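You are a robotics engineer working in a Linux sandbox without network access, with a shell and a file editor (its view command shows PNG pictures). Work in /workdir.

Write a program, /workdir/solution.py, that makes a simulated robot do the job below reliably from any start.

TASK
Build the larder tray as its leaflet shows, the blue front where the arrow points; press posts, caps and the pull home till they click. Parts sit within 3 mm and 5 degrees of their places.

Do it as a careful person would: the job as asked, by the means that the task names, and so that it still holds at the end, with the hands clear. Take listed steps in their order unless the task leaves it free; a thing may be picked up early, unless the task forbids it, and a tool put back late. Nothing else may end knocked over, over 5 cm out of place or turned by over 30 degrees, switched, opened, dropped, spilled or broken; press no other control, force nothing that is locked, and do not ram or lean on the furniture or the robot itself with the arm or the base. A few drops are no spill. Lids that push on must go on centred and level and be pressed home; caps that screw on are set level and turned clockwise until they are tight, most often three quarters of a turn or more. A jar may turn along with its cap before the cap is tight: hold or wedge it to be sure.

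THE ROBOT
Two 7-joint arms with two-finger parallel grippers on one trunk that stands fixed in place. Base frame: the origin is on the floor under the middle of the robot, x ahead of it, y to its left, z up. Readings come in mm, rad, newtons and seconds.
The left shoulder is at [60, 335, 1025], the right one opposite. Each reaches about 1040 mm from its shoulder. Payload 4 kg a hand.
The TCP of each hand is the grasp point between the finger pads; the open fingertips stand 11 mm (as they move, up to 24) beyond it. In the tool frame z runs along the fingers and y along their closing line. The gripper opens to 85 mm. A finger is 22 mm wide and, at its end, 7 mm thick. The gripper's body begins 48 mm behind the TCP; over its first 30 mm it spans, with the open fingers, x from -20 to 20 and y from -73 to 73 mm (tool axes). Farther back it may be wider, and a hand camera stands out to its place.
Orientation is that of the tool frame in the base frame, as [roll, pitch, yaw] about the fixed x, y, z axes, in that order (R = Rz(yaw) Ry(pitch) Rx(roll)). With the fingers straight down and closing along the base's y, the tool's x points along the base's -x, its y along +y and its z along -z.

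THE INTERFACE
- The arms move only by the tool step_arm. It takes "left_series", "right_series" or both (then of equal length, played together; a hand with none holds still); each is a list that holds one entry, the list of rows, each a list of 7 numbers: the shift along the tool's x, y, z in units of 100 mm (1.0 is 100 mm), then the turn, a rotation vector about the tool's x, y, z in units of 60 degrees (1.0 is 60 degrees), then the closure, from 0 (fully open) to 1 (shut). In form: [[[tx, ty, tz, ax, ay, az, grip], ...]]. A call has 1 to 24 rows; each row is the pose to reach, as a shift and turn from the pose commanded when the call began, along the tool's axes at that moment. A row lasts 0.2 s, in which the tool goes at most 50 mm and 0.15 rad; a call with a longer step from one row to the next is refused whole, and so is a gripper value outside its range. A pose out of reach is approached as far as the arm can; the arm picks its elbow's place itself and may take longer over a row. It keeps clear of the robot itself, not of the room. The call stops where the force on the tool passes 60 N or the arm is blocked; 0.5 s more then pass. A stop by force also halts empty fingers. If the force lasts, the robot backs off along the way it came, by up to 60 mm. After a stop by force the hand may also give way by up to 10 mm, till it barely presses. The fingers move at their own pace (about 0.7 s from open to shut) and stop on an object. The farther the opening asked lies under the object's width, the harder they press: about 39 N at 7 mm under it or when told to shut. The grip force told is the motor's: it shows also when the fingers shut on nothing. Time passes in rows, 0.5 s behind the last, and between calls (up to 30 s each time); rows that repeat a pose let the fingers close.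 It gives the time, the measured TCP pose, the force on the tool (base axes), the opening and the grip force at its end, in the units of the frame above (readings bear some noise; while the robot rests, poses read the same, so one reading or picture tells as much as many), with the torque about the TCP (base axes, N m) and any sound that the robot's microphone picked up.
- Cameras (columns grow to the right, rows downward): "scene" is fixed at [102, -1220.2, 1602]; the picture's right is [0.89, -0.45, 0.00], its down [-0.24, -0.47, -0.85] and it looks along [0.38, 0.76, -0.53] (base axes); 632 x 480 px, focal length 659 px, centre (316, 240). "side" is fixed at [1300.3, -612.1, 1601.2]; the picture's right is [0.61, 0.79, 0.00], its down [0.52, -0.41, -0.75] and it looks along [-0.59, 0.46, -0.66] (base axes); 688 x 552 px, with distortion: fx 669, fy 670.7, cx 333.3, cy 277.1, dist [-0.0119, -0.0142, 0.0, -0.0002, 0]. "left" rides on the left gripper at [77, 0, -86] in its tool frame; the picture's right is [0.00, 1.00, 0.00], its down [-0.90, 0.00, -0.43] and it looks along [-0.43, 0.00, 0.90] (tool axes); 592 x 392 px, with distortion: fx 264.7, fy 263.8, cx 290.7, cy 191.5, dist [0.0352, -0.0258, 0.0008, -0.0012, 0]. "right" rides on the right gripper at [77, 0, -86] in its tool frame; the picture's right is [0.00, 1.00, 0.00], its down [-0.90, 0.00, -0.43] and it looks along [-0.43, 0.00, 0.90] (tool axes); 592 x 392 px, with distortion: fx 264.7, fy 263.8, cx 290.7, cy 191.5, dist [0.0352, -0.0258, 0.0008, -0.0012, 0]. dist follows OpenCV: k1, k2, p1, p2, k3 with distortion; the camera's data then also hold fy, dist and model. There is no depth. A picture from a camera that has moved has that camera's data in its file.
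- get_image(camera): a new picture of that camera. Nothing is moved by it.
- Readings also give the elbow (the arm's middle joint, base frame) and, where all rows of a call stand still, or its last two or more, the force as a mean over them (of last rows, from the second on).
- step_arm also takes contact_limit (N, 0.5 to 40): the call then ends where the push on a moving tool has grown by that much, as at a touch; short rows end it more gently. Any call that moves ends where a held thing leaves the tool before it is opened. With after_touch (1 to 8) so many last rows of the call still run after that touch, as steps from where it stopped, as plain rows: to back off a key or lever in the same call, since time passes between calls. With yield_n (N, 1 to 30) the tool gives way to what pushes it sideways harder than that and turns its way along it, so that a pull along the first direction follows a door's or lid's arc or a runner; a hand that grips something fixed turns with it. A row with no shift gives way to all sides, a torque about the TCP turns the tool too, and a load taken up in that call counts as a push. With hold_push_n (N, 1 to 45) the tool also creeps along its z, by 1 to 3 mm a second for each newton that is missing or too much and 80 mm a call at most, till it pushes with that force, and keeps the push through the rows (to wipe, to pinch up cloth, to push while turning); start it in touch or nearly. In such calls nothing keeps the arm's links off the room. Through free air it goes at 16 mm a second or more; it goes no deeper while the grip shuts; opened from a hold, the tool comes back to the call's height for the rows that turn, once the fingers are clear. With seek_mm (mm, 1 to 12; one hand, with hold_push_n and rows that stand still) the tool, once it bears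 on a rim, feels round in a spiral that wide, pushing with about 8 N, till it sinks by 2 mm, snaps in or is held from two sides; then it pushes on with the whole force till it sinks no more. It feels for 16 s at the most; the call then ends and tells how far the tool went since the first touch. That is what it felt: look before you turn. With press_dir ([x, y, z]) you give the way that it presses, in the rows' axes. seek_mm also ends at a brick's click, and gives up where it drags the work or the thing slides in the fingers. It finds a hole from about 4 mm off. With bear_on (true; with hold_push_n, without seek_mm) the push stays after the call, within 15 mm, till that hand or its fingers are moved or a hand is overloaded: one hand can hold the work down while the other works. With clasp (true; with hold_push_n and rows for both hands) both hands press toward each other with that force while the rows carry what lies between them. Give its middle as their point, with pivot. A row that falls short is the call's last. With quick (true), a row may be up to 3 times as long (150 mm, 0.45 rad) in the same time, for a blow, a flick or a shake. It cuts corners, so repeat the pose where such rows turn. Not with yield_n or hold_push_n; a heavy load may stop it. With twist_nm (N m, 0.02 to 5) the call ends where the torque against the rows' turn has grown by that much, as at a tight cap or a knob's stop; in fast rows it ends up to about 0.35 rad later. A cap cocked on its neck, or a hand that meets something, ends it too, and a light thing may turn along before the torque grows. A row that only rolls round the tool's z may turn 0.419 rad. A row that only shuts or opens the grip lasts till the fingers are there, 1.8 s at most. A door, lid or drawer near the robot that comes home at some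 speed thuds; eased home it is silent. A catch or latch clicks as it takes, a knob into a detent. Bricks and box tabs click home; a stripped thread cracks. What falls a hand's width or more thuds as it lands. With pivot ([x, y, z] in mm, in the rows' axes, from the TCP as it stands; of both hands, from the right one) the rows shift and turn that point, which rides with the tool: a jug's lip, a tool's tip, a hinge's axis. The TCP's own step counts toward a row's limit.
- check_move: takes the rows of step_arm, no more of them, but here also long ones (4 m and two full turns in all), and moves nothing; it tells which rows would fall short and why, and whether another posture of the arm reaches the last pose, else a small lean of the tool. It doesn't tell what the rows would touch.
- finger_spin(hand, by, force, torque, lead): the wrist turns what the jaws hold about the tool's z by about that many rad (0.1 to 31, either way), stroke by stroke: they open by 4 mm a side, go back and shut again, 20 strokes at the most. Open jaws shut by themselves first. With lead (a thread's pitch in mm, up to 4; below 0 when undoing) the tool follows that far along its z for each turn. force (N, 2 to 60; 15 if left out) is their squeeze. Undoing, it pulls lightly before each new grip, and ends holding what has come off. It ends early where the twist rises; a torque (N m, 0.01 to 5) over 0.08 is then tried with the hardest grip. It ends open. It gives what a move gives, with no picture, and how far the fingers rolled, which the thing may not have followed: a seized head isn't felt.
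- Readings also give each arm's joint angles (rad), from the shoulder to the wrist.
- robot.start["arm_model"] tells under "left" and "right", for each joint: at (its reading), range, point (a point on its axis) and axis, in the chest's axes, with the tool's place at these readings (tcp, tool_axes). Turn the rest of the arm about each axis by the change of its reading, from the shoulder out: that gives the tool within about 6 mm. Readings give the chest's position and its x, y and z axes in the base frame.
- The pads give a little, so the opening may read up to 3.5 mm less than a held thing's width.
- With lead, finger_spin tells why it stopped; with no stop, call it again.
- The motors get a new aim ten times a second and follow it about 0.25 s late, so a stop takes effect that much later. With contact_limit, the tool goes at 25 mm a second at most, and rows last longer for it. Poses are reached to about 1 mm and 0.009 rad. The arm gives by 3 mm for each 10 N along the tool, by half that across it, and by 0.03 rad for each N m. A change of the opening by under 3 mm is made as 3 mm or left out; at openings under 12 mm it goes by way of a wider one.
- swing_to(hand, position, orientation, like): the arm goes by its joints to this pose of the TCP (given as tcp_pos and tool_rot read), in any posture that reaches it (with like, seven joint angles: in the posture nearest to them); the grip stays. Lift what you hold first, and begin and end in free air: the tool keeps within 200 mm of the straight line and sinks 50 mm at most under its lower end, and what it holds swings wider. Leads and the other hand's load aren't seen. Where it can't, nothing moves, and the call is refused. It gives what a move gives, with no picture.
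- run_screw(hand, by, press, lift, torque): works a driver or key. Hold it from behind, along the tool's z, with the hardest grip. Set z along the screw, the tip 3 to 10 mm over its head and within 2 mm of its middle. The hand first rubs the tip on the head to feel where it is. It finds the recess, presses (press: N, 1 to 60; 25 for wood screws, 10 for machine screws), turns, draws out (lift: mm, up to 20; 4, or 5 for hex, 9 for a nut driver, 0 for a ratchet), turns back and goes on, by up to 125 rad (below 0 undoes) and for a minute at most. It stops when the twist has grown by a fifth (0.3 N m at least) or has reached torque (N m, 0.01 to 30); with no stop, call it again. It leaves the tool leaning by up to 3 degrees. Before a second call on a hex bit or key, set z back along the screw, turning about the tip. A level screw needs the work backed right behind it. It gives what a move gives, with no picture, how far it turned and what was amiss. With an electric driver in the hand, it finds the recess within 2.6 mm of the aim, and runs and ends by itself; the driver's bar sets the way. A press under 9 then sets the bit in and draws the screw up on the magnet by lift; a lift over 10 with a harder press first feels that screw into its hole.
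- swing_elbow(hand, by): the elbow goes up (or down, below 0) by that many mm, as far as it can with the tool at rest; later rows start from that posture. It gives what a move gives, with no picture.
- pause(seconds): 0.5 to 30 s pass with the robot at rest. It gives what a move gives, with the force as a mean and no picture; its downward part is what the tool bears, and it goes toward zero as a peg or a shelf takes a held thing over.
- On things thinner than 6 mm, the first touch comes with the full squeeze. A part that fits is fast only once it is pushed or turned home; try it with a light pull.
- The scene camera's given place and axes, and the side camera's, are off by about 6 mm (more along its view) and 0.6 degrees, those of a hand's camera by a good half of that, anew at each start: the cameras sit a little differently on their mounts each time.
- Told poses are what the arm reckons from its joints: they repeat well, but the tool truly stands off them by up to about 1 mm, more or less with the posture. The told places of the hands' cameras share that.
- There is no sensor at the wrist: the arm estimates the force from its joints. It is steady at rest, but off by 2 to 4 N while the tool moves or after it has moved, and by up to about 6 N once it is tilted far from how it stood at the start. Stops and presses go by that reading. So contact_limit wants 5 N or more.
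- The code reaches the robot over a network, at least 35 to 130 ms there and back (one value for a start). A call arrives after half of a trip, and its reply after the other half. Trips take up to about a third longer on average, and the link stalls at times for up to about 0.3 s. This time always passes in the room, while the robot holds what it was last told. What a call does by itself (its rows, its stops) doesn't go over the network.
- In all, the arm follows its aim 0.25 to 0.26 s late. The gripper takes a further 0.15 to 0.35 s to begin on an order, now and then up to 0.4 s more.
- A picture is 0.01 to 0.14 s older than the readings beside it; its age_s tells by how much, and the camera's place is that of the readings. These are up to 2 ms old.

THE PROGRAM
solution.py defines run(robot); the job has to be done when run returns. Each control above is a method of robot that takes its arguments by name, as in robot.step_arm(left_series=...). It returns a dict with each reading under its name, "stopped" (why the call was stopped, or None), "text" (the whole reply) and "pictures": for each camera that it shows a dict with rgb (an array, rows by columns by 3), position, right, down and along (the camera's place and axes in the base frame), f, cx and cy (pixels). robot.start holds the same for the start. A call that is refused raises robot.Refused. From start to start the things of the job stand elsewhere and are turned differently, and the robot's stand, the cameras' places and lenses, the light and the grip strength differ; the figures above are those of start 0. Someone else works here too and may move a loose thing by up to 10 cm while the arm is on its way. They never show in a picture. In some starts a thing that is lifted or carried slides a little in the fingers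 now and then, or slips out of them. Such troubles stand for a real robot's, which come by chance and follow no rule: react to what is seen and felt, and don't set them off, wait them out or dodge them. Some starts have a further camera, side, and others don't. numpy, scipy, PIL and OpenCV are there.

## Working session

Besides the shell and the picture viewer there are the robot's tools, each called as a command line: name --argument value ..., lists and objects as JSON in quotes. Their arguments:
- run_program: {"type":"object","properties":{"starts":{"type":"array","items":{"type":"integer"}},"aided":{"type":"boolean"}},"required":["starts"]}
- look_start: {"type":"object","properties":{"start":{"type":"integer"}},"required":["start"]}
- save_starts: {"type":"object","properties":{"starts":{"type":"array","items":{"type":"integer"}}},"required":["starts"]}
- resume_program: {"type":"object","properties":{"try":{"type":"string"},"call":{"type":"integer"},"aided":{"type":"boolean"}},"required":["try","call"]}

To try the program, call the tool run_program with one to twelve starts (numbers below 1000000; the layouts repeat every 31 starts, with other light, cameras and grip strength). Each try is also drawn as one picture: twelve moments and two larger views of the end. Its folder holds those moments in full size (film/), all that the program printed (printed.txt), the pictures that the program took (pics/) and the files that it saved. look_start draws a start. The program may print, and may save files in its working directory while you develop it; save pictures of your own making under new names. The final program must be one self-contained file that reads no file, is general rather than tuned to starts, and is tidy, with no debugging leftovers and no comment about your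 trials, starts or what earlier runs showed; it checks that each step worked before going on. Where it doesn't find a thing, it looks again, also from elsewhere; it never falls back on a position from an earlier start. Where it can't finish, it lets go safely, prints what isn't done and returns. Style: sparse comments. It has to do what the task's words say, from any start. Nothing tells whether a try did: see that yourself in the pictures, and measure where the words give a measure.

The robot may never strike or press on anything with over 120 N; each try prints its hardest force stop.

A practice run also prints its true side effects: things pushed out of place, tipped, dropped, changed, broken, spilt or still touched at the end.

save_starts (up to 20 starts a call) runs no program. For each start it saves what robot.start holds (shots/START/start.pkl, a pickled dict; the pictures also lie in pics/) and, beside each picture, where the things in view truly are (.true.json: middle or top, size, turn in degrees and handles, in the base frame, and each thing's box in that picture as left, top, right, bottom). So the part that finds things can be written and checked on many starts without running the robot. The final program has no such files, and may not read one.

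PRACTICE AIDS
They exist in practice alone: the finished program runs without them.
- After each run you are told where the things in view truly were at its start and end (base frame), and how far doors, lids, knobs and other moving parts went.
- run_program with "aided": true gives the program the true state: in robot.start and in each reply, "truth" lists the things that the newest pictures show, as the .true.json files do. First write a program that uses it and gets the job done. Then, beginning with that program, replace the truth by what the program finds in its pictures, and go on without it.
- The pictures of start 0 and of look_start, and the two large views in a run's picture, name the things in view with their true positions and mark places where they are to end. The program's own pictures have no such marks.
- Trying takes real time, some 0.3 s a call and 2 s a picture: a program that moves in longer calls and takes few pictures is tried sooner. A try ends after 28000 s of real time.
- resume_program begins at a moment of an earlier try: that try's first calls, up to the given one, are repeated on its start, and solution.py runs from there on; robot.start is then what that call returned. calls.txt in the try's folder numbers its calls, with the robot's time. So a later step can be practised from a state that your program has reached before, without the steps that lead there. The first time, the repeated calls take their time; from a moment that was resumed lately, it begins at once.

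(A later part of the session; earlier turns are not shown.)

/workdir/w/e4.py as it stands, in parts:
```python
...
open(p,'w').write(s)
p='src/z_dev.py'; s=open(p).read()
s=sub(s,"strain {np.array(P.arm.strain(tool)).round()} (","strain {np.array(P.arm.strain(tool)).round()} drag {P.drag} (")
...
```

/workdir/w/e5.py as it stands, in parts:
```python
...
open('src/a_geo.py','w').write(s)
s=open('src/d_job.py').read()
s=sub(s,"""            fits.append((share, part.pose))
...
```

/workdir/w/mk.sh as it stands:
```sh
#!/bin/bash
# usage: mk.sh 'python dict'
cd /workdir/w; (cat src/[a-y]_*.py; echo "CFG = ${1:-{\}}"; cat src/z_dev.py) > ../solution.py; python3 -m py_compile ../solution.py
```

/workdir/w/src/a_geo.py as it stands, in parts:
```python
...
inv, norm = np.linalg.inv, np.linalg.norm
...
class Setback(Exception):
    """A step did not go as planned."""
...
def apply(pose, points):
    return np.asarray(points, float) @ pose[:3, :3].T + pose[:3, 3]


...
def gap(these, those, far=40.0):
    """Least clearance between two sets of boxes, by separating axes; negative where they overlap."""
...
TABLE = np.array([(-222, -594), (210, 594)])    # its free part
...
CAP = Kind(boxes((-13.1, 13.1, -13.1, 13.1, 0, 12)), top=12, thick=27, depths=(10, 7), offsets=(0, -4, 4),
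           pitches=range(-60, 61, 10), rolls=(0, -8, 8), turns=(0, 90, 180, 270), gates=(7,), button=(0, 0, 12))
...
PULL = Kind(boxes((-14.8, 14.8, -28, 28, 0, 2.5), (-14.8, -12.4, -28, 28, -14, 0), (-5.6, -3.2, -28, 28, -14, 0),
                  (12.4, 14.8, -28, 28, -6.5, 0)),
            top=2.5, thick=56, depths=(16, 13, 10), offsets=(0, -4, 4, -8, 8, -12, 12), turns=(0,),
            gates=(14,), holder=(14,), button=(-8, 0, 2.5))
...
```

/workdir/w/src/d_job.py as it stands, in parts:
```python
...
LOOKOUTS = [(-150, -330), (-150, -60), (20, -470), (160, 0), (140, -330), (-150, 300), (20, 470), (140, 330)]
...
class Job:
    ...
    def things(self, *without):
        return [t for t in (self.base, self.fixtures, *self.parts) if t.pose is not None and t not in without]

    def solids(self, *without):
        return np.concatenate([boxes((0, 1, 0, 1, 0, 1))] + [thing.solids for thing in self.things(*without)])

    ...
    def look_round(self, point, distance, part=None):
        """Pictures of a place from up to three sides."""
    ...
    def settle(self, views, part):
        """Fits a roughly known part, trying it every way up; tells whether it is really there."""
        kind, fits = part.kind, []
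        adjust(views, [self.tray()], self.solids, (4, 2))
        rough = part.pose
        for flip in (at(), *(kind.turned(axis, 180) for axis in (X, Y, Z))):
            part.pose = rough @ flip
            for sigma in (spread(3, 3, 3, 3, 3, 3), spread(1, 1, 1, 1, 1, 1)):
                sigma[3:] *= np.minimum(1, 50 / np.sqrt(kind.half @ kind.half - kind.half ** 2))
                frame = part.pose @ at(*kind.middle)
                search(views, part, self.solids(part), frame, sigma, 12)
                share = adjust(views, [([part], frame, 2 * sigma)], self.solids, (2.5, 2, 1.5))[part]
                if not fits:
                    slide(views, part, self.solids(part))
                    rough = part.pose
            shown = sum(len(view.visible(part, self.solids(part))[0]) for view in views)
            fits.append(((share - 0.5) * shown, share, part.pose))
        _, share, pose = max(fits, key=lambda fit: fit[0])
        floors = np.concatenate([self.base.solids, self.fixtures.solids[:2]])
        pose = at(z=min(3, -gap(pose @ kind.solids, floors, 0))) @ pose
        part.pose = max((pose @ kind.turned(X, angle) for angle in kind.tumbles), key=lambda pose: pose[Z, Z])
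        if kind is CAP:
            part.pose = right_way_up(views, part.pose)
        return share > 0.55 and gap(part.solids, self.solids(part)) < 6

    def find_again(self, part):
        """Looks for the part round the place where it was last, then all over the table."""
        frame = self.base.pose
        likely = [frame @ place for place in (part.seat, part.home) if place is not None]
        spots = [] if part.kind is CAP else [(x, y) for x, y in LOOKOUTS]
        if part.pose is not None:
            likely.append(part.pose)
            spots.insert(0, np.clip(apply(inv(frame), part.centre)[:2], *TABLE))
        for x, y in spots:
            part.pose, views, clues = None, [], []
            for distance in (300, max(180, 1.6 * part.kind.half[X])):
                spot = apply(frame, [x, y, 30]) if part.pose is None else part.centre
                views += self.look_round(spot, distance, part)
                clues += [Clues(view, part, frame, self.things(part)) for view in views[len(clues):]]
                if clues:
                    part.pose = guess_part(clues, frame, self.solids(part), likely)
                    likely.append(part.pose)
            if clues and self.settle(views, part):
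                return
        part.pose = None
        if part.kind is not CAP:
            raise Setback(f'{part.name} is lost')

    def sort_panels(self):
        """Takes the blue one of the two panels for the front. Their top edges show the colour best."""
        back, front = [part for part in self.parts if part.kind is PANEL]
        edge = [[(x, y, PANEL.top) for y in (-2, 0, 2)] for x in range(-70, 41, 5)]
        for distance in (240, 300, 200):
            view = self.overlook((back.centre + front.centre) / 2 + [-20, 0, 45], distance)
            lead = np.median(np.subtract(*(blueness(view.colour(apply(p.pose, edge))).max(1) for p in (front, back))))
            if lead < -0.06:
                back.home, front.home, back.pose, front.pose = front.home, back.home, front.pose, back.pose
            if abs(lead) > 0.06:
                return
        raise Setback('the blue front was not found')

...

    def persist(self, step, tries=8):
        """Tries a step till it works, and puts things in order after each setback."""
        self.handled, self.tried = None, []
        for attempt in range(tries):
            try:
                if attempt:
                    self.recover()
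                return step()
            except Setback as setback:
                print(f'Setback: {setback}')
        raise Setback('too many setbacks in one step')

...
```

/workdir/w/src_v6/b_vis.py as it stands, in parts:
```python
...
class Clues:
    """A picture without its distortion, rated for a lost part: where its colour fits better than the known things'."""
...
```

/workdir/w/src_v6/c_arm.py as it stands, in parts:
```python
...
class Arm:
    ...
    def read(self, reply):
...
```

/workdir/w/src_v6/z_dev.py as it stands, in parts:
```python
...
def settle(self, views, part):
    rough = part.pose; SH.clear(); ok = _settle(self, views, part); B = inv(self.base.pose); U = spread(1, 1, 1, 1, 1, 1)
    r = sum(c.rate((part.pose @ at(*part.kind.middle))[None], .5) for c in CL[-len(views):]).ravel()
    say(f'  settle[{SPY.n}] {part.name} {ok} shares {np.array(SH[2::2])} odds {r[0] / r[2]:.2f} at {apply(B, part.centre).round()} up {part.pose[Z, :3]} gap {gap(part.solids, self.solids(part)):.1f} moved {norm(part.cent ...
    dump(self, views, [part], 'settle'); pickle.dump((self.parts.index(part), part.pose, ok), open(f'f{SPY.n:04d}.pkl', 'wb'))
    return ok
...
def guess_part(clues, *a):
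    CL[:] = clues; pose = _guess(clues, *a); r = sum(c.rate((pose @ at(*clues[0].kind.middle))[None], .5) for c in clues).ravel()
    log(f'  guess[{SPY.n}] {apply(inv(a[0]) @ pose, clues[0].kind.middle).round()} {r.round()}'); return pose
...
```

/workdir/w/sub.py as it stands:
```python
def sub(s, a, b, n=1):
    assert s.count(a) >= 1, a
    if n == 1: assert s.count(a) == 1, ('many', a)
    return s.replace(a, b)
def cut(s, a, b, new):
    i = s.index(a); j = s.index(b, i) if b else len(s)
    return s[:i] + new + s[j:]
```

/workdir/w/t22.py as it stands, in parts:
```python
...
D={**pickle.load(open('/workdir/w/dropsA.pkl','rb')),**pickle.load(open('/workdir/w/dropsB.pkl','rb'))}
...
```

```bash
cd /workdir/runs/033_start1; sed -n 72,147p log.txt | grep -v "^  fit.*seat\|heard: snap\|guess" | cut -c1-210; tail -3 calls.txt | cut -c1-150; head -3 calls.txt | cut -c1-150
```

```text
  plan cap 1: left cost 8/1 w 27/36 roll 0 dir [ 0.32 -0.02 -0.95] patch [-4.  0.  2.] strain [-19.  20.  24.] drag None (0s)
  fit[889] t=1549 cap 1 q=0.80/0.79 moved[-0.09 -0.64 -0.02 -0.    0.    0.31]  true[-0.54  1.2   0.05] yaw -91.0 tilt 0
== cap 2 call 923 t=1590.2 real=671 robot=490
  plan cap 2: right cost 10/0 w 27/36 roll 0 dir [ 0.25  0.2  -0.95] patch [0. 0. 2.] strain [-19.  25.  53.] drag None (0s)
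  plan cap 3: right cost 9/0 w 27/36 roll 0 dir [ 0.2  -0.24 -0.95] patch [0. 0. 2.] strain [-17.  20.  30.] drag None (0s)
  plan cap 4: right cost 15/1 w 27/36 roll 0 dir [ 0.06  0.21 -0.98] patch [-4.  0.  2.] strain [-55.  58.  63.] drag None (0s)
  plan cap 2: right cost 9/0 w 27/36 roll 0 dir [ 0.2  -0.24 -0.95] patch [0. 0. 2.] strain [-17.  20.  30.] drag None (0s)
  fit[931] t=1603 cap 2 q=0.73/0.00 moved[ 0.72 -1.22  0.14 -0.01 -0.15  0.85]  
   [939] heard: thud
  setback at call 939
cap 2 dropped on purpose at 4/14 place < bring < mount < mount < persist < build < build
== setback call 939 t=1615.5 real=700 robot=518
  settle[959] cap 2 False shares [0.4  0.39 0.38 0.38] odds 0.26 at [  30. -196.   38.] up [-0.66  0.52 -0.54] gap 8.3 moved 7 
== cap 2 call 959 t=1642.9 real=749 robot=547
  cap[962-971] spot [-174. -543.  -12.] q [0.32] None
  cap[971-980] spot [-133. -549.  -12.] q [0.33] None
  cap[980-992] spot [-123. -407.  -12.] q [0.79] [-123.06 -405.65   -9.81] up [-0.01  0.01  1.  ] 
  plan cap 2: right cost 10/1 w 27/36 roll 0 dir [ 0.35 -0.05 -0.94] patch [ 4. -0.  2.] strain [-10.  11.  10.] drag None (0s)
  plan cap 3: right cost 10/0 w 27/36 roll 0 dir [ 0.25  0.2  -0.95] patch [0. 0. 2.] strain [-19.  25.  53.] drag None (0s)
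  plan cap 4: right cost 15/1 w 27/36 roll 0 dir [ 0.06  0.21 -0.98] patch [-4.  0.  2.] strain [-55.  58.  63.] drag None (0s)
  plan cap 2: right cost 10/1 w 27/36 roll 0 dir [ 0.35 -0.05 -0.94] patch [ 4. -0.  2.] strain [-10.  11.  10.] drag None (0s)
  fit[996] t=1702 cap 2 q=0.78/0.00 moved[-0.17  0.48  0.01  0.03 -0.03  0.08]  
== cap 3 call 1032 t=1748.0 real=898 robot=682
  plan cap 3: right cost 10/0 w 27/36 roll 0 dir [ 0.25  0.2  -0.95] patch [0. 0. 2.] strain [-19.  25.  53.] drag None (0s)
  plan cap 4: right cost 15/1 w 27/36 roll 0 dir [ 0.06  0.21 -0.98] patch [-4.  0.  2.] strain [-55.  58.  63.] drag None (0s)
  plan cap 3: right cost 10/0 w 27/36 roll 0 dir [ 0.25  0.2  -0.95] patch [0. 0. 2.] strain [-19.  25.  53.] drag None (0s)
  fit[1038] t=1758 cap 3 q=0.72/0.00 moved[ 0.06 -0.15  0.05  0.01  0.    0.21]  true[-0.08 -0.21 -0.01] yaw -143.0 tilt 0
  setback at call 1046
cap 3 dropped on purpose at 14/17 place < bring < mount < mount < persist < build < build
== setback call 1046 t=1772.2 real=925 robot=708
  settle[1070] cap 3 True shares [0.57 0.52 0.51 0.52] odds 0.19 at [-113.  -37.    4.] up [-0.96  0.26  0.04] gap 1.1 moved 5 
== cap 3 call 1070 t=1811.1 real=971 robot=734
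  plan cap 3: none
  plan cap 4: right cost 15/1 w 27/36 roll 0 dir [ 0.06  0.21 -0.98] patch [-4.  0.  2.] strain [-55.  58.  63.] drag None (0s)
  plan cap 3: right cost 15/1 w 27/36 roll 0 dir [ 0.06  0.21 -0.98] patch [-4.  0.  2.] strain [-55.  58.  63.] drag None (0s)
  fit[1077] t=1844 cap 3 q=0.73/0.00 moved[-1.71  0.41  0.95 -0.59  0.07 -1.07]  true[ 0.61  0.56 -1.54] yaw 5.0 tilt 33
== cap 4 call 1115 t=1892.8 real=1060 robot=817
  plan cap 4: none
  plan cap 4: left cost 93/19 w 27/36 roll 0 dir [ 0.79  0.17 -0.59] patch [-4. -0. -2.] strain [-11.  53.  36.] drag None (1s)
  fit[1123] t=1907 cap 4 q=0.45/0.47 moved[ 0.  0.  0. -0. -0.  0.]  
  setback at call 1123
cap 4 was not found pick < regrip < choose_cap < mount < mount < persist < build
== setback call 1123 t=1907.3 real=1073 robot=828
  settle[1148] cap 4 True shares [0.82 0.82 0.82 0.82] odds 0.17 at [-95. 111.  98.] up [0.02 0.01 1.  ] gap -0.9 moved 1 true[ 0.25 -0.27  0.56] yaw -176.0 tilt 0
== cap 4 call 1148 t=1950.7 real=1122 robot=856
  plan cap 4: right cost 14/0 w 27/36 roll 0 dir [-0.04  0.36 -0.93] patch [0. 0. 2.] strain [-57.  65.  58.] drag None (0s)
  plan cap 4: right cost 14/0 w 27/36 roll 0 dir [-0.04  0.36 -0.93] patch [0. 0. 2.] strain [-57.  65.  58.] drag None (0s)
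  fit[1155] t=1982 cap 4 q=0.83/0.87 moved[ 0.66  0.84 -0.13 -0.   -0.01 -0.56]  true[ 1.14 -0.86  0.67] yaw -176.0 tilt 0
1387 2356.3 s step_arm
1388 2356.4 s get_image
1389 2356.5 s get_image
1 1.3 s step_arm
2 6.7 s swing_to
3 7.5 s step_arm
```

View /workdir/runs/033_start1/v1070_settle.jpg

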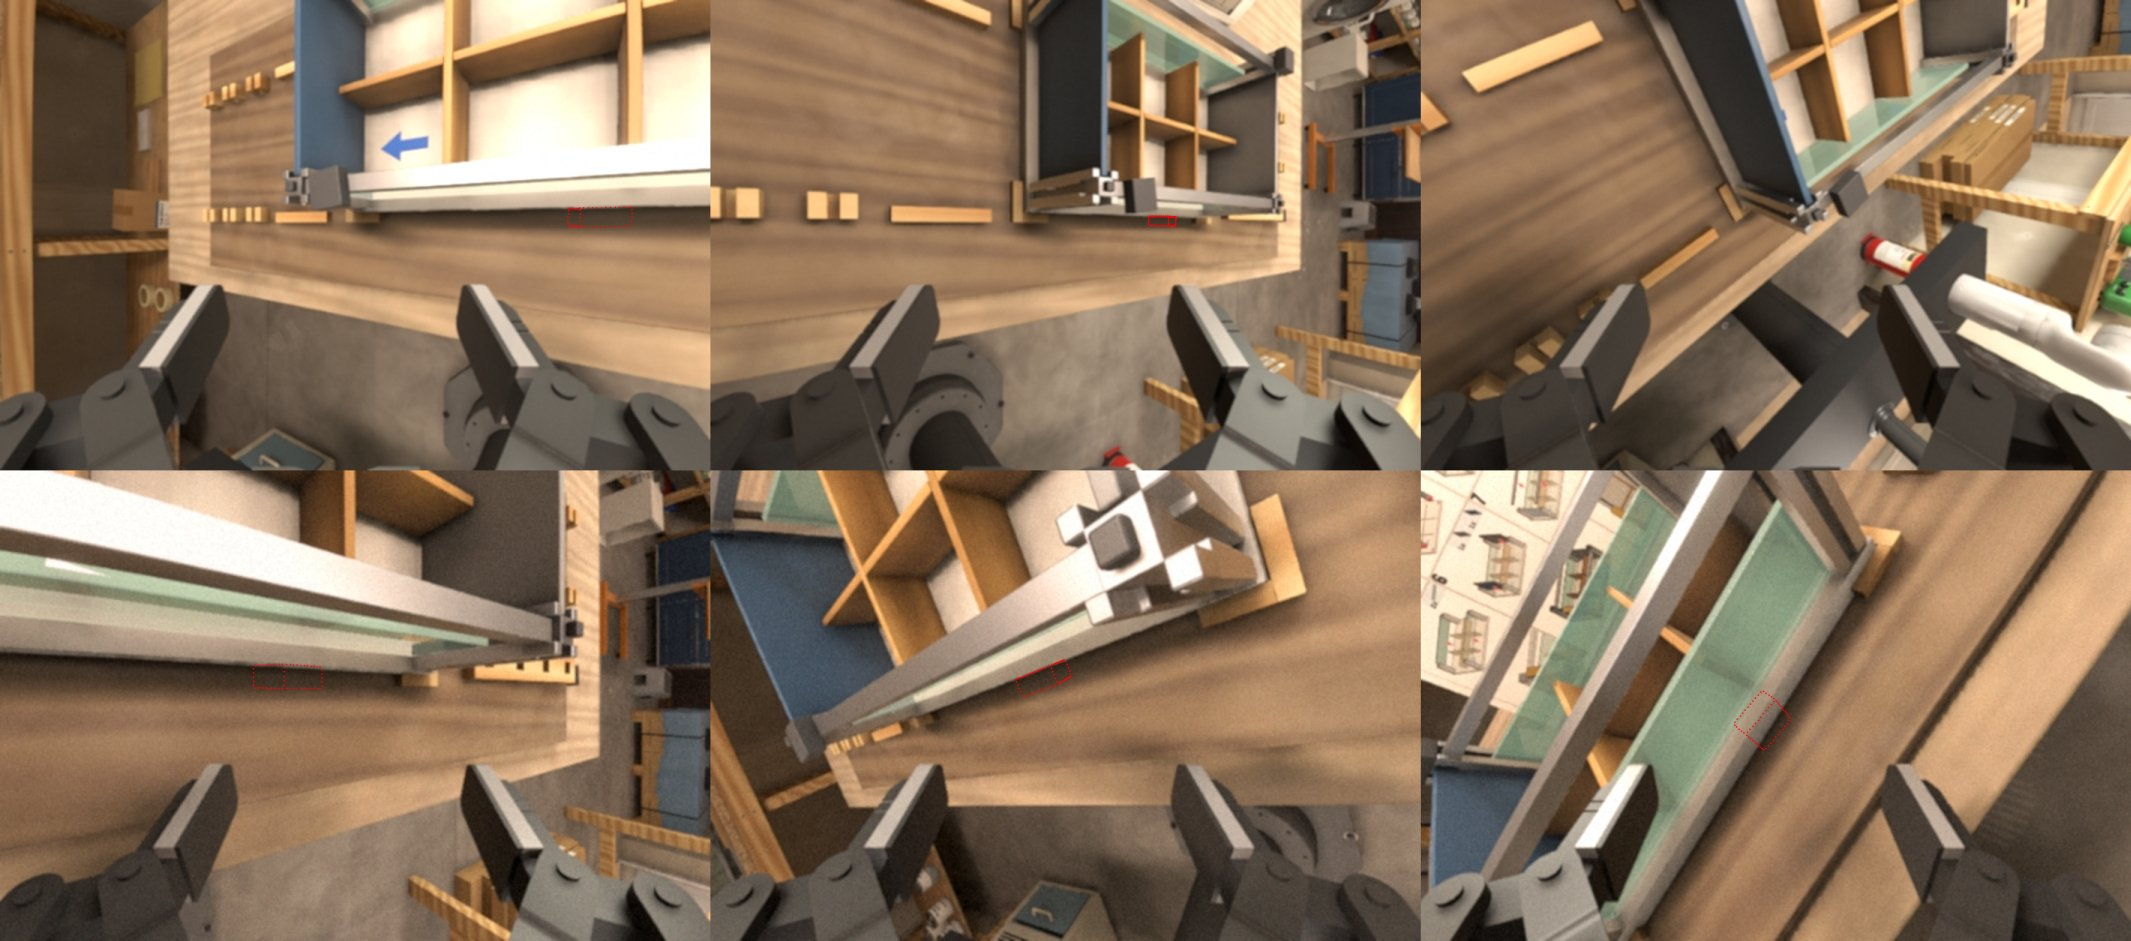

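```bash
cd /workdir/runs; grep -h "settle\[" 03*/log.txt | cut -c1-150; grep "guess" 033_start1/log.txt
```

```text
  settle[311] cross divider 1 True shares [0.77 0.84 0.84 0.77] odds 0.78 at [   0. -145.   49.] up [-0.41  0.78  0.47] gap -1.4 moved 1 true[ 0.34 -0
  settle[469] side pane 2 True shares [0.86 0.84 0.84 0.84] odds 0.90 at [-45. 420.  15.] up [0.   0.01 1.  ] gap 0.3 moved 6 true[24.72 -0.44  2.19] 
  settle[503] side pane 2 True shares [0.89 0.89 0.89 0.89] odds 0.92 at [-47. 421.  16.] up [-0.    0.01  1.  ] gap -0.5 moved 5 
  settle[610] side pane 2 False shares [0.22 0.23 0.25 0.23] odds 0.01 at [-233. -253.   27.] up [0.25 0.95 0.18] gap -4.9 moved 3 
  settle[633] side pane 2 False shares [0.23 0.24 0.26 0.24] odds 0.01 at [-233. -250.   28.] up [0.26 0.94 0.21] gap -5.1 moved 3 
  settle[653] side pane 2 True shares [0.96 0.95 0.96 0.95] odds 0.88 at [-147.  -14.  -14.] up [-0.   -1.    0.05] gap -3.0 moved 3 true[-0.05 -0.57 
  settle[122] post 1 True shares [0.74 0.63 0.63 0.74] odds -0.03 at [-13.   9.  13.] up [-1.    0.01 -0.01] gap 0.0 moved 4 true[-0.45 -0.74 -0.21] y
  settle[218] post 2 True shares [0.79 0.61 0.61 0.79] odds 0.19 at [  84. -135.   13.] up [ 0.01  1.   -0.  ] gap -0.0 moved 7 true[-1.46 -0.81  0.13
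  settle[317] post 3 True shares [0.61 0.74 0.76 0.61] odds 0.26 at [-90. 141.  13.] up [ 0.  1. -0.] gap -0.0 moved 4 true[-0.19 -0.97  0.21] yaw 24.
  settle[412] post 4 True shares [0.65 0.82 0.81 0.65] odds 0.62 at [ -91. -272.   11.] up [ 1.   -0.01 -0.  ] gap 0.3 moved 2 true[-0.07 -0.58  0.7 ]
  settle[506] long divider True shares [0.74 0.91 0.91 0.74] odds 0.89 at [-18. 134.   8.] up [-0.03  1.   -0.03] gap 0.0 moved 2 true[-0.59  0.19  0.
  settle[581] cross divider 1 True shares [0.93 0.8  0.8  0.93] odds 0.70 at [  43. -262.   12.] up [-0. -0.  1.] gap -0.2 moved 2 true[-0.65  0.45  0
  settle[654] cross divider 2 True shares [0.84 0.95 0.95 0.84] odds 0.80 at [-0. 12. 44.] up [-0.  0.  1.] gap -0.9 moved 1 true[-0.77 -0.02  1.44] y
  settle[391] side pane 1 True shares [0.93 0.93 0.93 0.93] odds 0.92 at [ 32. 232.  36.] up [-0.    0.08  1.  ] gap -1.7 moved 1 true[-0.29 -0.22  2.
  settle[464] side pane 2 True shares [0.94 0.95 0.94 0.94] odds 0.93 at [-169.   66.  -13.] up [-0.  1.  0.] gap -0.0 moved 1 true[ 0.75 -0.31  0.37]
  settle[550] back panel True shares [0.89 0.89 0.89 0.89] odds 0.66 at [  20. -213.   22.] up [ 0.   -0.71  0.71] gap -0.4 moved 1 true[ 0.12 -0.29  
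  settle[603] back panel True shares [0.91 0.91 0.91 0.91] odds 0.39 at [   1. -149.   47.] up [ 0.   -0.01  1.  ] gap -1.0 moved 3 true[-1.25 -0.63  
  settle[635] front panel True shares [0.86 0.87 0.87 0.87] odds 0.82 at [  2. -23.  47.] up [-0.    1.    0.01] gap -1.3 moved 2 true[0.34 0.48 1.8 ]
  settle[653] front panel True shares [0.84 0.85 0.85 0.85] odds 0.82 at [  2. -23.  47.] up [ 0.   -1.    0.01] gap -1.0 moved 2 true[0.24 0.15 1.59]
  settle[671] front panel True shares [0.83 0.83 0.83 0.83] odds 0.87 at [  2. -23.  47.] up [ 0.   -1.    0.01] gap -1.0 moved 2 true[0.12 0.08 1.57]
  settle[661] front panel True shares [0.85 0.85 0.86 0.85] odds 0.83 at [ -1. -63.  47.] up [-0. -1.  0.] gap -1.0 moved 2 true[0.08 0.41 1.73] yaw -
  settle[751] rail 1 True shares [0.86 0.86 0.86 0.86] odds 0.09 at [ 5. 61. 58.] up [0.36 0.25 0.9 ] gap -1.0 moved 1 true[-0.13 -0.32  0.45] yaw 51.
  settle[818] rail 2 True shares [0.84 0.84 0.84 0.84] odds 0.36 at [-75.  45.  60.] up [-0.08 -0.17  0.98] gap -0.4 moved 2 true[-0.02 -0.36  1.12] y
  settle[882] cap 1 True shares [0.84 0.85 0.85 0.84] odds 0.83 at [-132.  182.   -9.] up [-0.03 -0.01  1.  ] gap -0.0 moved 1 true[-0.65  0.57  0.05]
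  settle[959] cap 2 False shares [0.4  0.39 0.38 0.38] odds 0.26 at [  30. -196.   38.] up [-0.66  0.52 -0.54] gap 8.3 moved 7 
  settle[1070] cap 3 True shares [0.57 0.52 0.51 0.52] odds 0.19 at [-113.  -37.    4.] up [-0.96  0.26  0.04] gap 1.1 moved 5 
  settle[1148] cap 4 True shares [0.82 0.82 0.82 0.82] odds 0.17 at [-95. 111.  98.] up [0.02 0.01 1.  ] gap -0.9 moved 1 true[ 0.25 -0.27  0.56] yaw 
  settle[1229] pull True shares [0.52 0.56 0.56 0.59] odds 0.78 at [-153.  -20.    0.] up [ 0.97 -0.01  0.26] gap -0.0 moved 2 
  settle[1305] pull True shares [0.56 0.69 0.7  0.65] odds 0.82 at [-42. 488. -22.] up [-0.2   0.01  0.98] gap -0.0 moved 1 
  guess[652] [ -2. -63.  49.] [ 9895.   747. 15411.]
  guess[661] [ -2. -63.  48.] [45786.  1700. 54960.]
  guess[739] [-7.  0. 15.] [1181.  521. 3656.]
  guess[751] [ 5. 61. 59.] [ 2024.  1693. 13011.]
  guess[809] [-73.  44.  61.] [2241.  805. 5155.]
  guess[818] [-75.  45.  63.] [ 4927.  1701. 12302.]
  guess[873] [-132.  182.  -10.] [507. 112. 639.]
  guess[882] [-131.  182.  -10.] [2435.  347. 2889.]
  guess[950] [  27. -205.   30.] [699.  91. 996.]
  guess[959] [  32. -201.   33.] [ 856.   46. 2682.]
  guess[1058] [-113.  -64.   21.] [145.  92. 654.]
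  guess[1070] [-113.  -32.    3.] [ 353.  142. 1673.]
  guess[1135] [-95. 111.  99.] [ 275.  131. 1298.]
  guess[1148] [-95. 111.  98.] [ 617.  342. 3470.]
  guess[1220] [-153.  -20.   -1.] [516. 151. 953.]
  guess[1229] [-153.  -21.   -1.] [3964.  436. 4857.]
  guess[1296] [-40. 488. -23.] [1088.  196. 1428.]
  guess[1305] [-40. 488. -22.] [5213.  545. 6412.]
```

```bash
cd /workdir/w; cat > e6.py <<'E'
from sub import *
s=open('src/d_job.py').read()
s=sub(s,'''"""Fits a roughly known part, trying it every way up; tells whether it is really there."""''','''"""Fits a roughly known part, trying it every way up. Returns the share of its edges that match."""''')
s=sub(s,"        return share > 0.55 and gap(part.solids, self.solids(part)) < 6\n","        return share * (gap(part.solids, self.solids(part)) < 6)\n")
s=cut(s,"    def find_again(self, part):","    def sort_panels",'''    def find_again(self, part):
        """Looks for the part round the place where it was last, then all over the table."""
        frame, spots, best = self.base.pose, LOOKOUTS, (0.55, None)
        likely = [frame @ place for place in (part.seat, part.home, None if part.pose is None else inv(frame) @ part.pose)
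                  if place is not None]
        if part.pose is not None:
            last = np.clip(apply(inv(frame), part.centre)[:2], *TABLE)
            spots = [last] if part.kind is CAP else [last, *spots]    # loose_caps searches on for a cap
        for x, y in spots:
            part.pose, views, clues = None, [], []
            for distance in (300, max(180, 1.6 * part.kind.half[X])):
                spot = apply(frame, [x, y, 30]) if part.pose is None else part.centre
                views += self.look_round(spot, distance, part)
                clues += [Clues(view, part, frame, self.things(part)) for view in views[len(clues):]]
                if clues:
                    part.pose = guess_part(clues, frame, self.solids(part), likely)
                    likely.append(part.pose)
            share = self.settle(views, part) if clues else 0
            if share > 0.65:
                return
            if share > best[0] and len(spots) > 1:
                best = share, part.pose
        part.pose = best[1]
        if part.pose is None and part.kind is not CAP:
            raise Setback(f'{part.name} is lost')

''')
s=sub(s,'''        likely = [frame @ place for place in (part.seat, part.home, None if part.pose is None else inv(frame) @ part.pose)
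                  if place is not None]
        if part.pose is not None:
''','''        likely = [frame @ place for place in (part.seat, part.home) if place is not None]
        if part.pose is not None:
            likely.append(part.pose)
''')
open('src/d_job.py','w').write(s)
s=open('src/z_dev.py').read()
s=sub(s,"{part.name} {ok} shares","{part.name} {ok:.2f} shares")
open('src/z_dev.py','w').write(s)
E
python3 e6.py; cat t33.py; cat kin.py | head -80
```

```text
exec(open("/workdir/w/t22.py").read().rsplit("\nif __name__",1)[0])
LOGS=[]
def move(self,*poses,**k):
    self.aim=self.pose=poses[-1]; self.elbow=self.elbow_for(self.pose)
    if self.load: self.load.pose=self.pose@self.hold
    return False
Arm.move=move; Arm.can_follow=lambda s,p,**k: all(s.excess(q,(85,118,175))<1 for q in p); Arm.tangled=lambda s:False
def jaws(self,o): self.opening=o
Arm.jaws=jaws
_take=Arm.take
def take(self,part,grip):
    self.jaws=lambda o:None; self.opening=grip.width; r=_take(self,part,grip); del self.jaws
    LOGS.append(f'{self.name[0]}{grip.width:.0f}/c{grip.cost:.0f}/r{grip.roll:.0f}'); return r
Arm.take=take
def home(self): self.move(self.park)
Arm.swing_home=home
Job.look=lambda s,a:None; Job.fit=lambda *a:True; Job.measure=lambda *a:None
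def place(self,arm,goal,gates):
    k=arm.load.kind; self.travel(arm,over_seat(arm,k,self.base.pose@goal,arm.hold,k.gates[0]+HOVER))
Job.place=place
if __name__=='__main__':
  for arg in sys.argv[1:]:
    k,*only=map(int,arg.split(':'))
    t=time.time(); out=[]
    for i,(yc,a,b) in [o for o in enumerate(D[k]) if o[0] in only or not only]:
        job=scene(yc,k); part=job.parts[k]; part.pose=job.base.pose@b
        for a_ in job.arms: a_.joints=np.zeros(7)
        if part.home is not None and max(apart(part.home,b))<9 or job.seated(part): continue
        part.pose=at(z=max(0,-gap(part.solids,job.solids(part))))@part.pose
        part.pose=max((part.pose@part.kind.turned(X,a) for a in part.kind.tumbles),key=lambda p:p[2,2]); LOGS.clear()
        try: job.bring(*job.pick(part,job.seats(part)),job.seats(part),part.kind.gates); out.append(f'{i}:'+'>'.join(LOGS))
        except Setback as e: out.append(f'{i}:'+'>'.join(LOGS)+f' FAIL({str(e)[-22:]})')
    print(part.name,round(time.time()-t),' '.join(out),flush=True)
import pickle, numpy as np
from scipy.spatial.transform import Rotation as Rot
def fk(m,q,chest=(0,0,1025)):
    R=np.eye(3); t=np.zeros(3); pts=[];axs=[]
    for a,p,q0,qi in zip(m['axis'],m['point'],m['at'],q):
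        a=np.array(a)/np.linalg.norm(a); p=np.array(p)
        pts.append(R@p+t+chest); axs.append(R@a)
        r=Rot.from_rotvec(a*(qi-q0)).as_matrix()
        t=R@(p-r@p)+t; R=R@r
    return R@np.array(m['tcp'])+t+chest, R@np.array(m['tool_axes']).T, np.array(pts), np.array(axs)
def ik(m,p,R,q0):
    q=np.array(q0,float); lo,hi=np.array(m['range']).T
    for it in range(200):
        P,RR,pts,axs=fk(m,q)
        e=np.r_[(p-P)/300,Rot.from_matrix(R@RR.T).as_rotvec()]
        J=np.vstack([np.cross(axs,P-pts).T/300,axs.T])
        Jp=J.T@np.linalg.inv(J@J.T+1e-3*np.eye(6))
        dq=Jp@e+0.1*(np.eye(7)-np.linalg.pinv(J)@J)@(np.array([0,0,-q[2],0,0,0,0]))
        dq*=min(1,0.3/np.abs(dq).max()); q=np.clip(q+dq,lo,hi)
    return q,np.linalg.norm(p-P)
if __name__=='__main__':
    np.set_printoptions(precision=3,suppress=True,linewidth=160)
    for s in (0,4,9):
        S=pickle.load(open(f'/workdir/shots/{s}/start.pkl','rb'))
        for h in ('left','right'):
            m=S['arm_model'][h]
            P,R,pts,axs=fk(m,np.zeros(7)); print(s,h,P,R.round(3).tolist()); print(np.hstack([pts,axs])) if s==0 else 0
    def rz(a): return Rot.from_euler('z', a, degrees=True).as_matrix()
    def ry(a): return Rot.from_euler('y', a, degrees=True).as_matrix()
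    DOWN = np.diag([-1.0, 1.0, -1.0])
    for h,sg in(('left',1),('right',-1)):
        m=S['arm_model'][h]
        print(h,ik(m,np.array([520,sg*335,1020.]),ry(-25)@rz(180)@DOWN,[0,.5,0,1.4,0,1.2,0]))
```

```bash
cd /workdir/w; sed -i 's/def persist(self, step, tries=8):/def persist(self, step, tries=12):/' src/d_job.py; OMP_NUM_THREADS=1 timeout 500 python3 t33.py 17 2>&1 | tail -3 | cut -c1-1500
```

```text
    self.measure(giver, afresh=True)
    ~~~~~~~~~~~~^^^^^^^^^^^^^^^^^^^^
TypeError: <lambda>() got an unexpected keyword argument 'afresh'
```

```bash
cd /workdir/w; sed -i 's/Job.fit=lambda \*a:True; Job.measure=lambda \*a:None/Job.fit=lambda *a:True; Job.measure=lambda *a,**k:None/' t33.py; OMP_NUM_THREADS=1 timeout 560 python3 t33.py 17:0:1:2:3:4:5:6:7:8:9:10:11:12:13:14:15:16 2>&1 | tail -3 | cut -c1-1500 & OMP_NUM_THREADS=1 timeout 560 python3 t33.py 17:17:18:19:20:21:22:23:24:25:26:27:28:29:30:31:32:33 2>&1 | tail -3 | cut -c1-1500; wait
```

```text
pull 403 1:r56/c2/r0 2:r56/c2/r0 3:r56/c16/r0>l30/c12/r0>r56/c13/r0 4:r56/c21/r0>l16/c19/r-0>r56/c8/r0 5: FAIL(pull cannot be gripped) 6:l30/c7/r-0 FAIL(ll cannot change hands) 7: FAIL(pull cannot be gripped) 8: FAIL(pull cannot be gripped) 9: FAIL(pull cannot be gripped) 10:l56/c14/r0 11:l56/c4/r0 13:r56/c10/r0 15:r56/c13/r0 16:r56/c13/r0
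```

```bash
cd /workdir/w; cat > t48.py <<'E'
exec(open("/workdir/w/t33.py").read().rsplit("\nif __name__",1)[0])
for i,(yc,a,b) in enumerate(D[17]): print(i,yc,apply(b,PULL.middle).round(),b[2,:3].round(1))
E
python3 t48.py
```

```text
0 -130 [  44. -206.    1.] [-0.2 -0.   1. ]
1 -130 [  44. -206.    0.] [-0.3  0.   1. ]
2 -130 [  44. -206.    0.] [-0.3 -0.   1. ]
3 -130 [  44. -199.   -6.] [-0.7 -0.   0.7]
4 -130 [  37. -196.   -8.] [ 0. -0. -1.]
5 -130 [ 33. -91.   3.] [-0.2  0.   1. ]
6 -130 [ 25. -51.  44.] [-0.2  0.2  1. ]
7 -130 [66. 13.  3.] [-0.2  0.   1. ]
8 -130 [ 31. 107.  15.] [ 1. -0. -0.]
9 -130 [ 51. 116.   8.] [ 0.  0. -1.]
10 -130 [  8. 223. -13.] [-0.2  0.   1. ]
11 -130 [ -0. 159.  87.] [-0.1 -0.   1. ]
12 -30 [  44. -206.    1.] [-0.2  0.   1. ]
13 -30 [  44. -206.    0.] [-0.3 -0.   1. ]
14 -30 [  44. -206.    1.] [-0.2  0.   1. ]
15 -30 [  44. -206.    0.] [-0.6 -0.   0.8]
16 -30 [  43. -206.    0.] [-0.6  0.   0.8]
17 -30 [ 50. -91.   3.] [-0.2  0.   1. ]
18 -30 [  36. -103.    8.] [ 0.  0. -1.]
19 -30 [57.  3.  8.] [ 0.  0. -1.]
20 -30 [12. 50. 45.] [-0.2  0.2  1. ]
21 -30 [ 51. 114.   8.] [ 0.  0. -1.]
22 -30 [ -8. 192.  -8.] [ 0.  0. -1.]
23 -30 [  0. 159.  85.] [-0.2 -0.   1. ]
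24 70 [  44. -206.    1.] [-0.2 -0.   1. ]
25 70 [  44. -205.   -2.] [-0.9 -0.   0.4]
26 70 [  43. -182.   -8.] [ 0.  0. -1.]
27 70 [  46. -185.   -3.] [-0.  -0.2 -1. ]
28 70 [  27. -196.   -8.] [ 0. -0. -1.]
29 70 [ 33. -96.   3.] [-0.2  0.   1. ]
30 70 [ 24. -50.  44.] [-0.1  0.2  1. ]
31 70 [57.  9.  8.] [ 0.  0. -1.]
32 70 [49. 94.  8.] [ 0. -0. -1.]
33 70 [ 54. 119.  15.] [ 1.  0. -0.]
34 70 [-11. 186.  -8.] [ 0. -0. -1.]
35 70 [  9. 185.  -8.] [ 0. -0. -1.]
```

```bash
cd /workdir/w; ./mk.sh '{"halt":5,"skip":["post 2","post 4","long divider","cross divider 1","cross divider 2","side pane 1","side pane 2","back panel","rail 1","rail 2","cap 1","cap 2","cap 3","cap 4"],"drop":{"pull":[0.2,0.5,0.3,0.8,0.6,0.97]}}'
```

```text
(no output)
```

run_program --starts '[0]' --aided true

```text
start 0: the program ran to its end; ended at 1584 s after 810 calls; force stops 0; side effects: none; picture: runs/034_start0/film.png
truly, at the start (base frame, mm): side pane middle [695.0, 390.0, 785.0], turned 0.0 degrees; gallery rail middle [695.0, 235.0, 770.0], turned 0.0 degrees; side pane middle [695.0, 340.0, 785.0], turned 0.0 degrees; gallery rail middle [695.0, 187.0, 770.0], turned 0.0 degrees; front panel middle [763.0, -448.0, 803.0], turned -90.0 degrees; back panel middle [763.0, -396.0, 803.0], turned -90.0 degrees; long divider middle [695.0, 288.0, 781.0], turned 0.0 degrees; cross divider middle [763.0, -344.0, 781.0], turned -90.0 degrees; cross divider middle [763.0, -292.0, 781.0], turned -90.0 degrees; corner post middle [625.0, -271.0, 811.0], turned -90.0 degrees; post cap middle [550.0, -314.0, 758.0], turned -34.0 degrees; corner post middle [625.0, -327.0, 811.0], turned -90.0 degrees; post cap middle [558.0, -206.0, 758.0], turned 123.0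 degrees; corner post middle [625.0, -383.0, 811.0], turned -90.0 degrees; post cap middle [560.0, -386.0, 758.0], turned -90.0 degrees; corner post middle [625.0, -439.0, 811.0], turned -90.0 degrees
truly, at the end (base frame, mm): side pane middle [695.0, 390.0, 785.0], turned 0.0 degrees; gallery rail middle [695.0, 235.0, 770.0], turned 0.0 degrees; side pane middle [695.0, 340.0, 785.0], turned 0.0 degrees; gallery rail middle [695.0, 189.0, 770.0], turned -1.0 degrees; front panel middle [715.0, 120.0, 815.0], turned -90.0 degrees; back panel middle [763.0, -396.0, 803.0], turned -90.0 degrees; long divider middle [695.0, 288.0, 781.0], turned 0.0 degrees; cross divider middle [763.0, -344.0, 781.0], turned -90.0 degrees; cross divider middle [763.0, -292.0, 781.0], turned -90.0 degrees; corner post middle [805.0, 120.0, 814.0], turned 1.0 degrees; post cap middle [550.0, -314.0, 758.0], turned -34.0 degrees; corner post middle [625.0, -327.0, 811.0], turned -90.0 degrees; post cap middle [517.0, -237.0, 753.0], turned 130.0 degrees; corner post middle [625.0, 120.0, 814.0], turned -90.0 degrees; post cap middle [560.0, -386.0, 758.0], turned -90.0 degrees; corner post middle [625.0, -439.0, 811.0], turned -90.0 degrees
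 -0.12 -0.85] gap -0.5 moved 3 
  settle[295] pull 0.74 shares [0.47 0.71 0.67 0.74] odds 0.73 at [-136. -195.    2.] up [-0.4  -0.08 -0.91] gap -1.8 moved 3 
  rescue pull: right cost 25/20 w 30/43 roll -3 dir [-0.33  0.11 -0.94] patch [-0. -5.  2.] strain [-75.  78.  60.] drag [-0.  0.  0.] (21s)
  handed[319] to left w 56 cost 7 goal True
   [321] heard: thud
Setback: pull dropped on purpose at 8/16
  settle[344] pull 0.89 shares [0.8  0.49 0.54 0.89] odds 0.93 at [56. 72.  8.] up [-0.41 -0.    0.91] gap 0.7 moved 3 
  rescue pull: right cost 60/20 w 56/62 roll 0 dir [ 0.2   0.35 -0.91] patch [-8.  0.  5.] strain [-53.  57.  28.] drag [ 0. -0.  0.] (33s)
  handed[369] to left w 30 cost 10 goal False
Setback: pull cannot change hands
  handed[539] to right w 56 cost 11 goal True
  settle[582] pull 0.78 shares [0.78 0.35 0.42 0.64] odds 0.61 at [  44. -206.    2.] up [-0.07  0.01  1.  ] gap -0.4 moved 1 
   [596] heard: thud
Setback: pull dropped on purpose at 8/25
  settle[615] pull 0.75 shares [0.41 0.75 0.65 0.37] odds 0.90 at [-133.  -17.   -7.] up [-0.39 -0.01  0.92] gap 1.9 moved 1 
   [630] heard: thud
Setback: pull dropped on purpose at 21/26
  settle[649] pull 0.81 shares [0.46 0.81 0.7  0.39] odds 0.77 at [-137.  188.   -5.] up [0.16 0.01 0.99] gap -1.8 moved 1 
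  rescue pull: left cost 70/24 w 56/68 roll 1 dir [ 0.1  -0.59 -0.8 ] patch [-4.  0.  5.] strain [-20.  43.  71.] drag [-0. -0.  0.] (40s)
  handed[674] to right w 30 cost 11 goal False
  handed[691] to left w 56 cost 16 goal True
   [693] heard: thud
Setback: pull dropped on purpose at 9/15
  settle[714] pull 0.76 shares [0.69 0.83 0.84 0.76] odds 0.67 at [73. 84.  2.] up [ 0.55  0.01 -0.84] gap -13.5 moved 8 
  rescue pull: none
  rescue pull: none
Setback: pull cannot be gripped
  settle[734] pull 0.83 shares [0.63 0.77 0.76 0.83] odds 0.67 at [70. 81.  9.] up [-0.   -0.01 -1.  ] gap 0.0 moved 2 
  rescue pull: left cost 40/28 w 30/44 roll 5 dir [ 0.18 -0.05 -0.98] patch [-0. -0.  1.] strain [-72.  72.  23.] drag [-0.  0.  0.] (27s)
  fit[763] t=1488 pull q=0.77/0.99 moved[-0.76 -0.45 -1.91 -2.47 -4.88  0.77]  
  handed[770] to right w 56 cost 13 goal True
Setback: pull dropped on purpose at 21/22
  settle[798] pull 0.84 shares [0.45 0.71 0.84 0.45] odds 0.77 at [  0. 158.  89.] up [-0.06 -0.02  1.  ] gap -1.0 moved 1 
Not done: post 2, post 4, long divider, cross divider 1, cross divider 2, side pane 1, side pane 2, back panel, rail 1, rail 2, cap 1, cap 2, cap 3, cap 4
end 810 1906
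```

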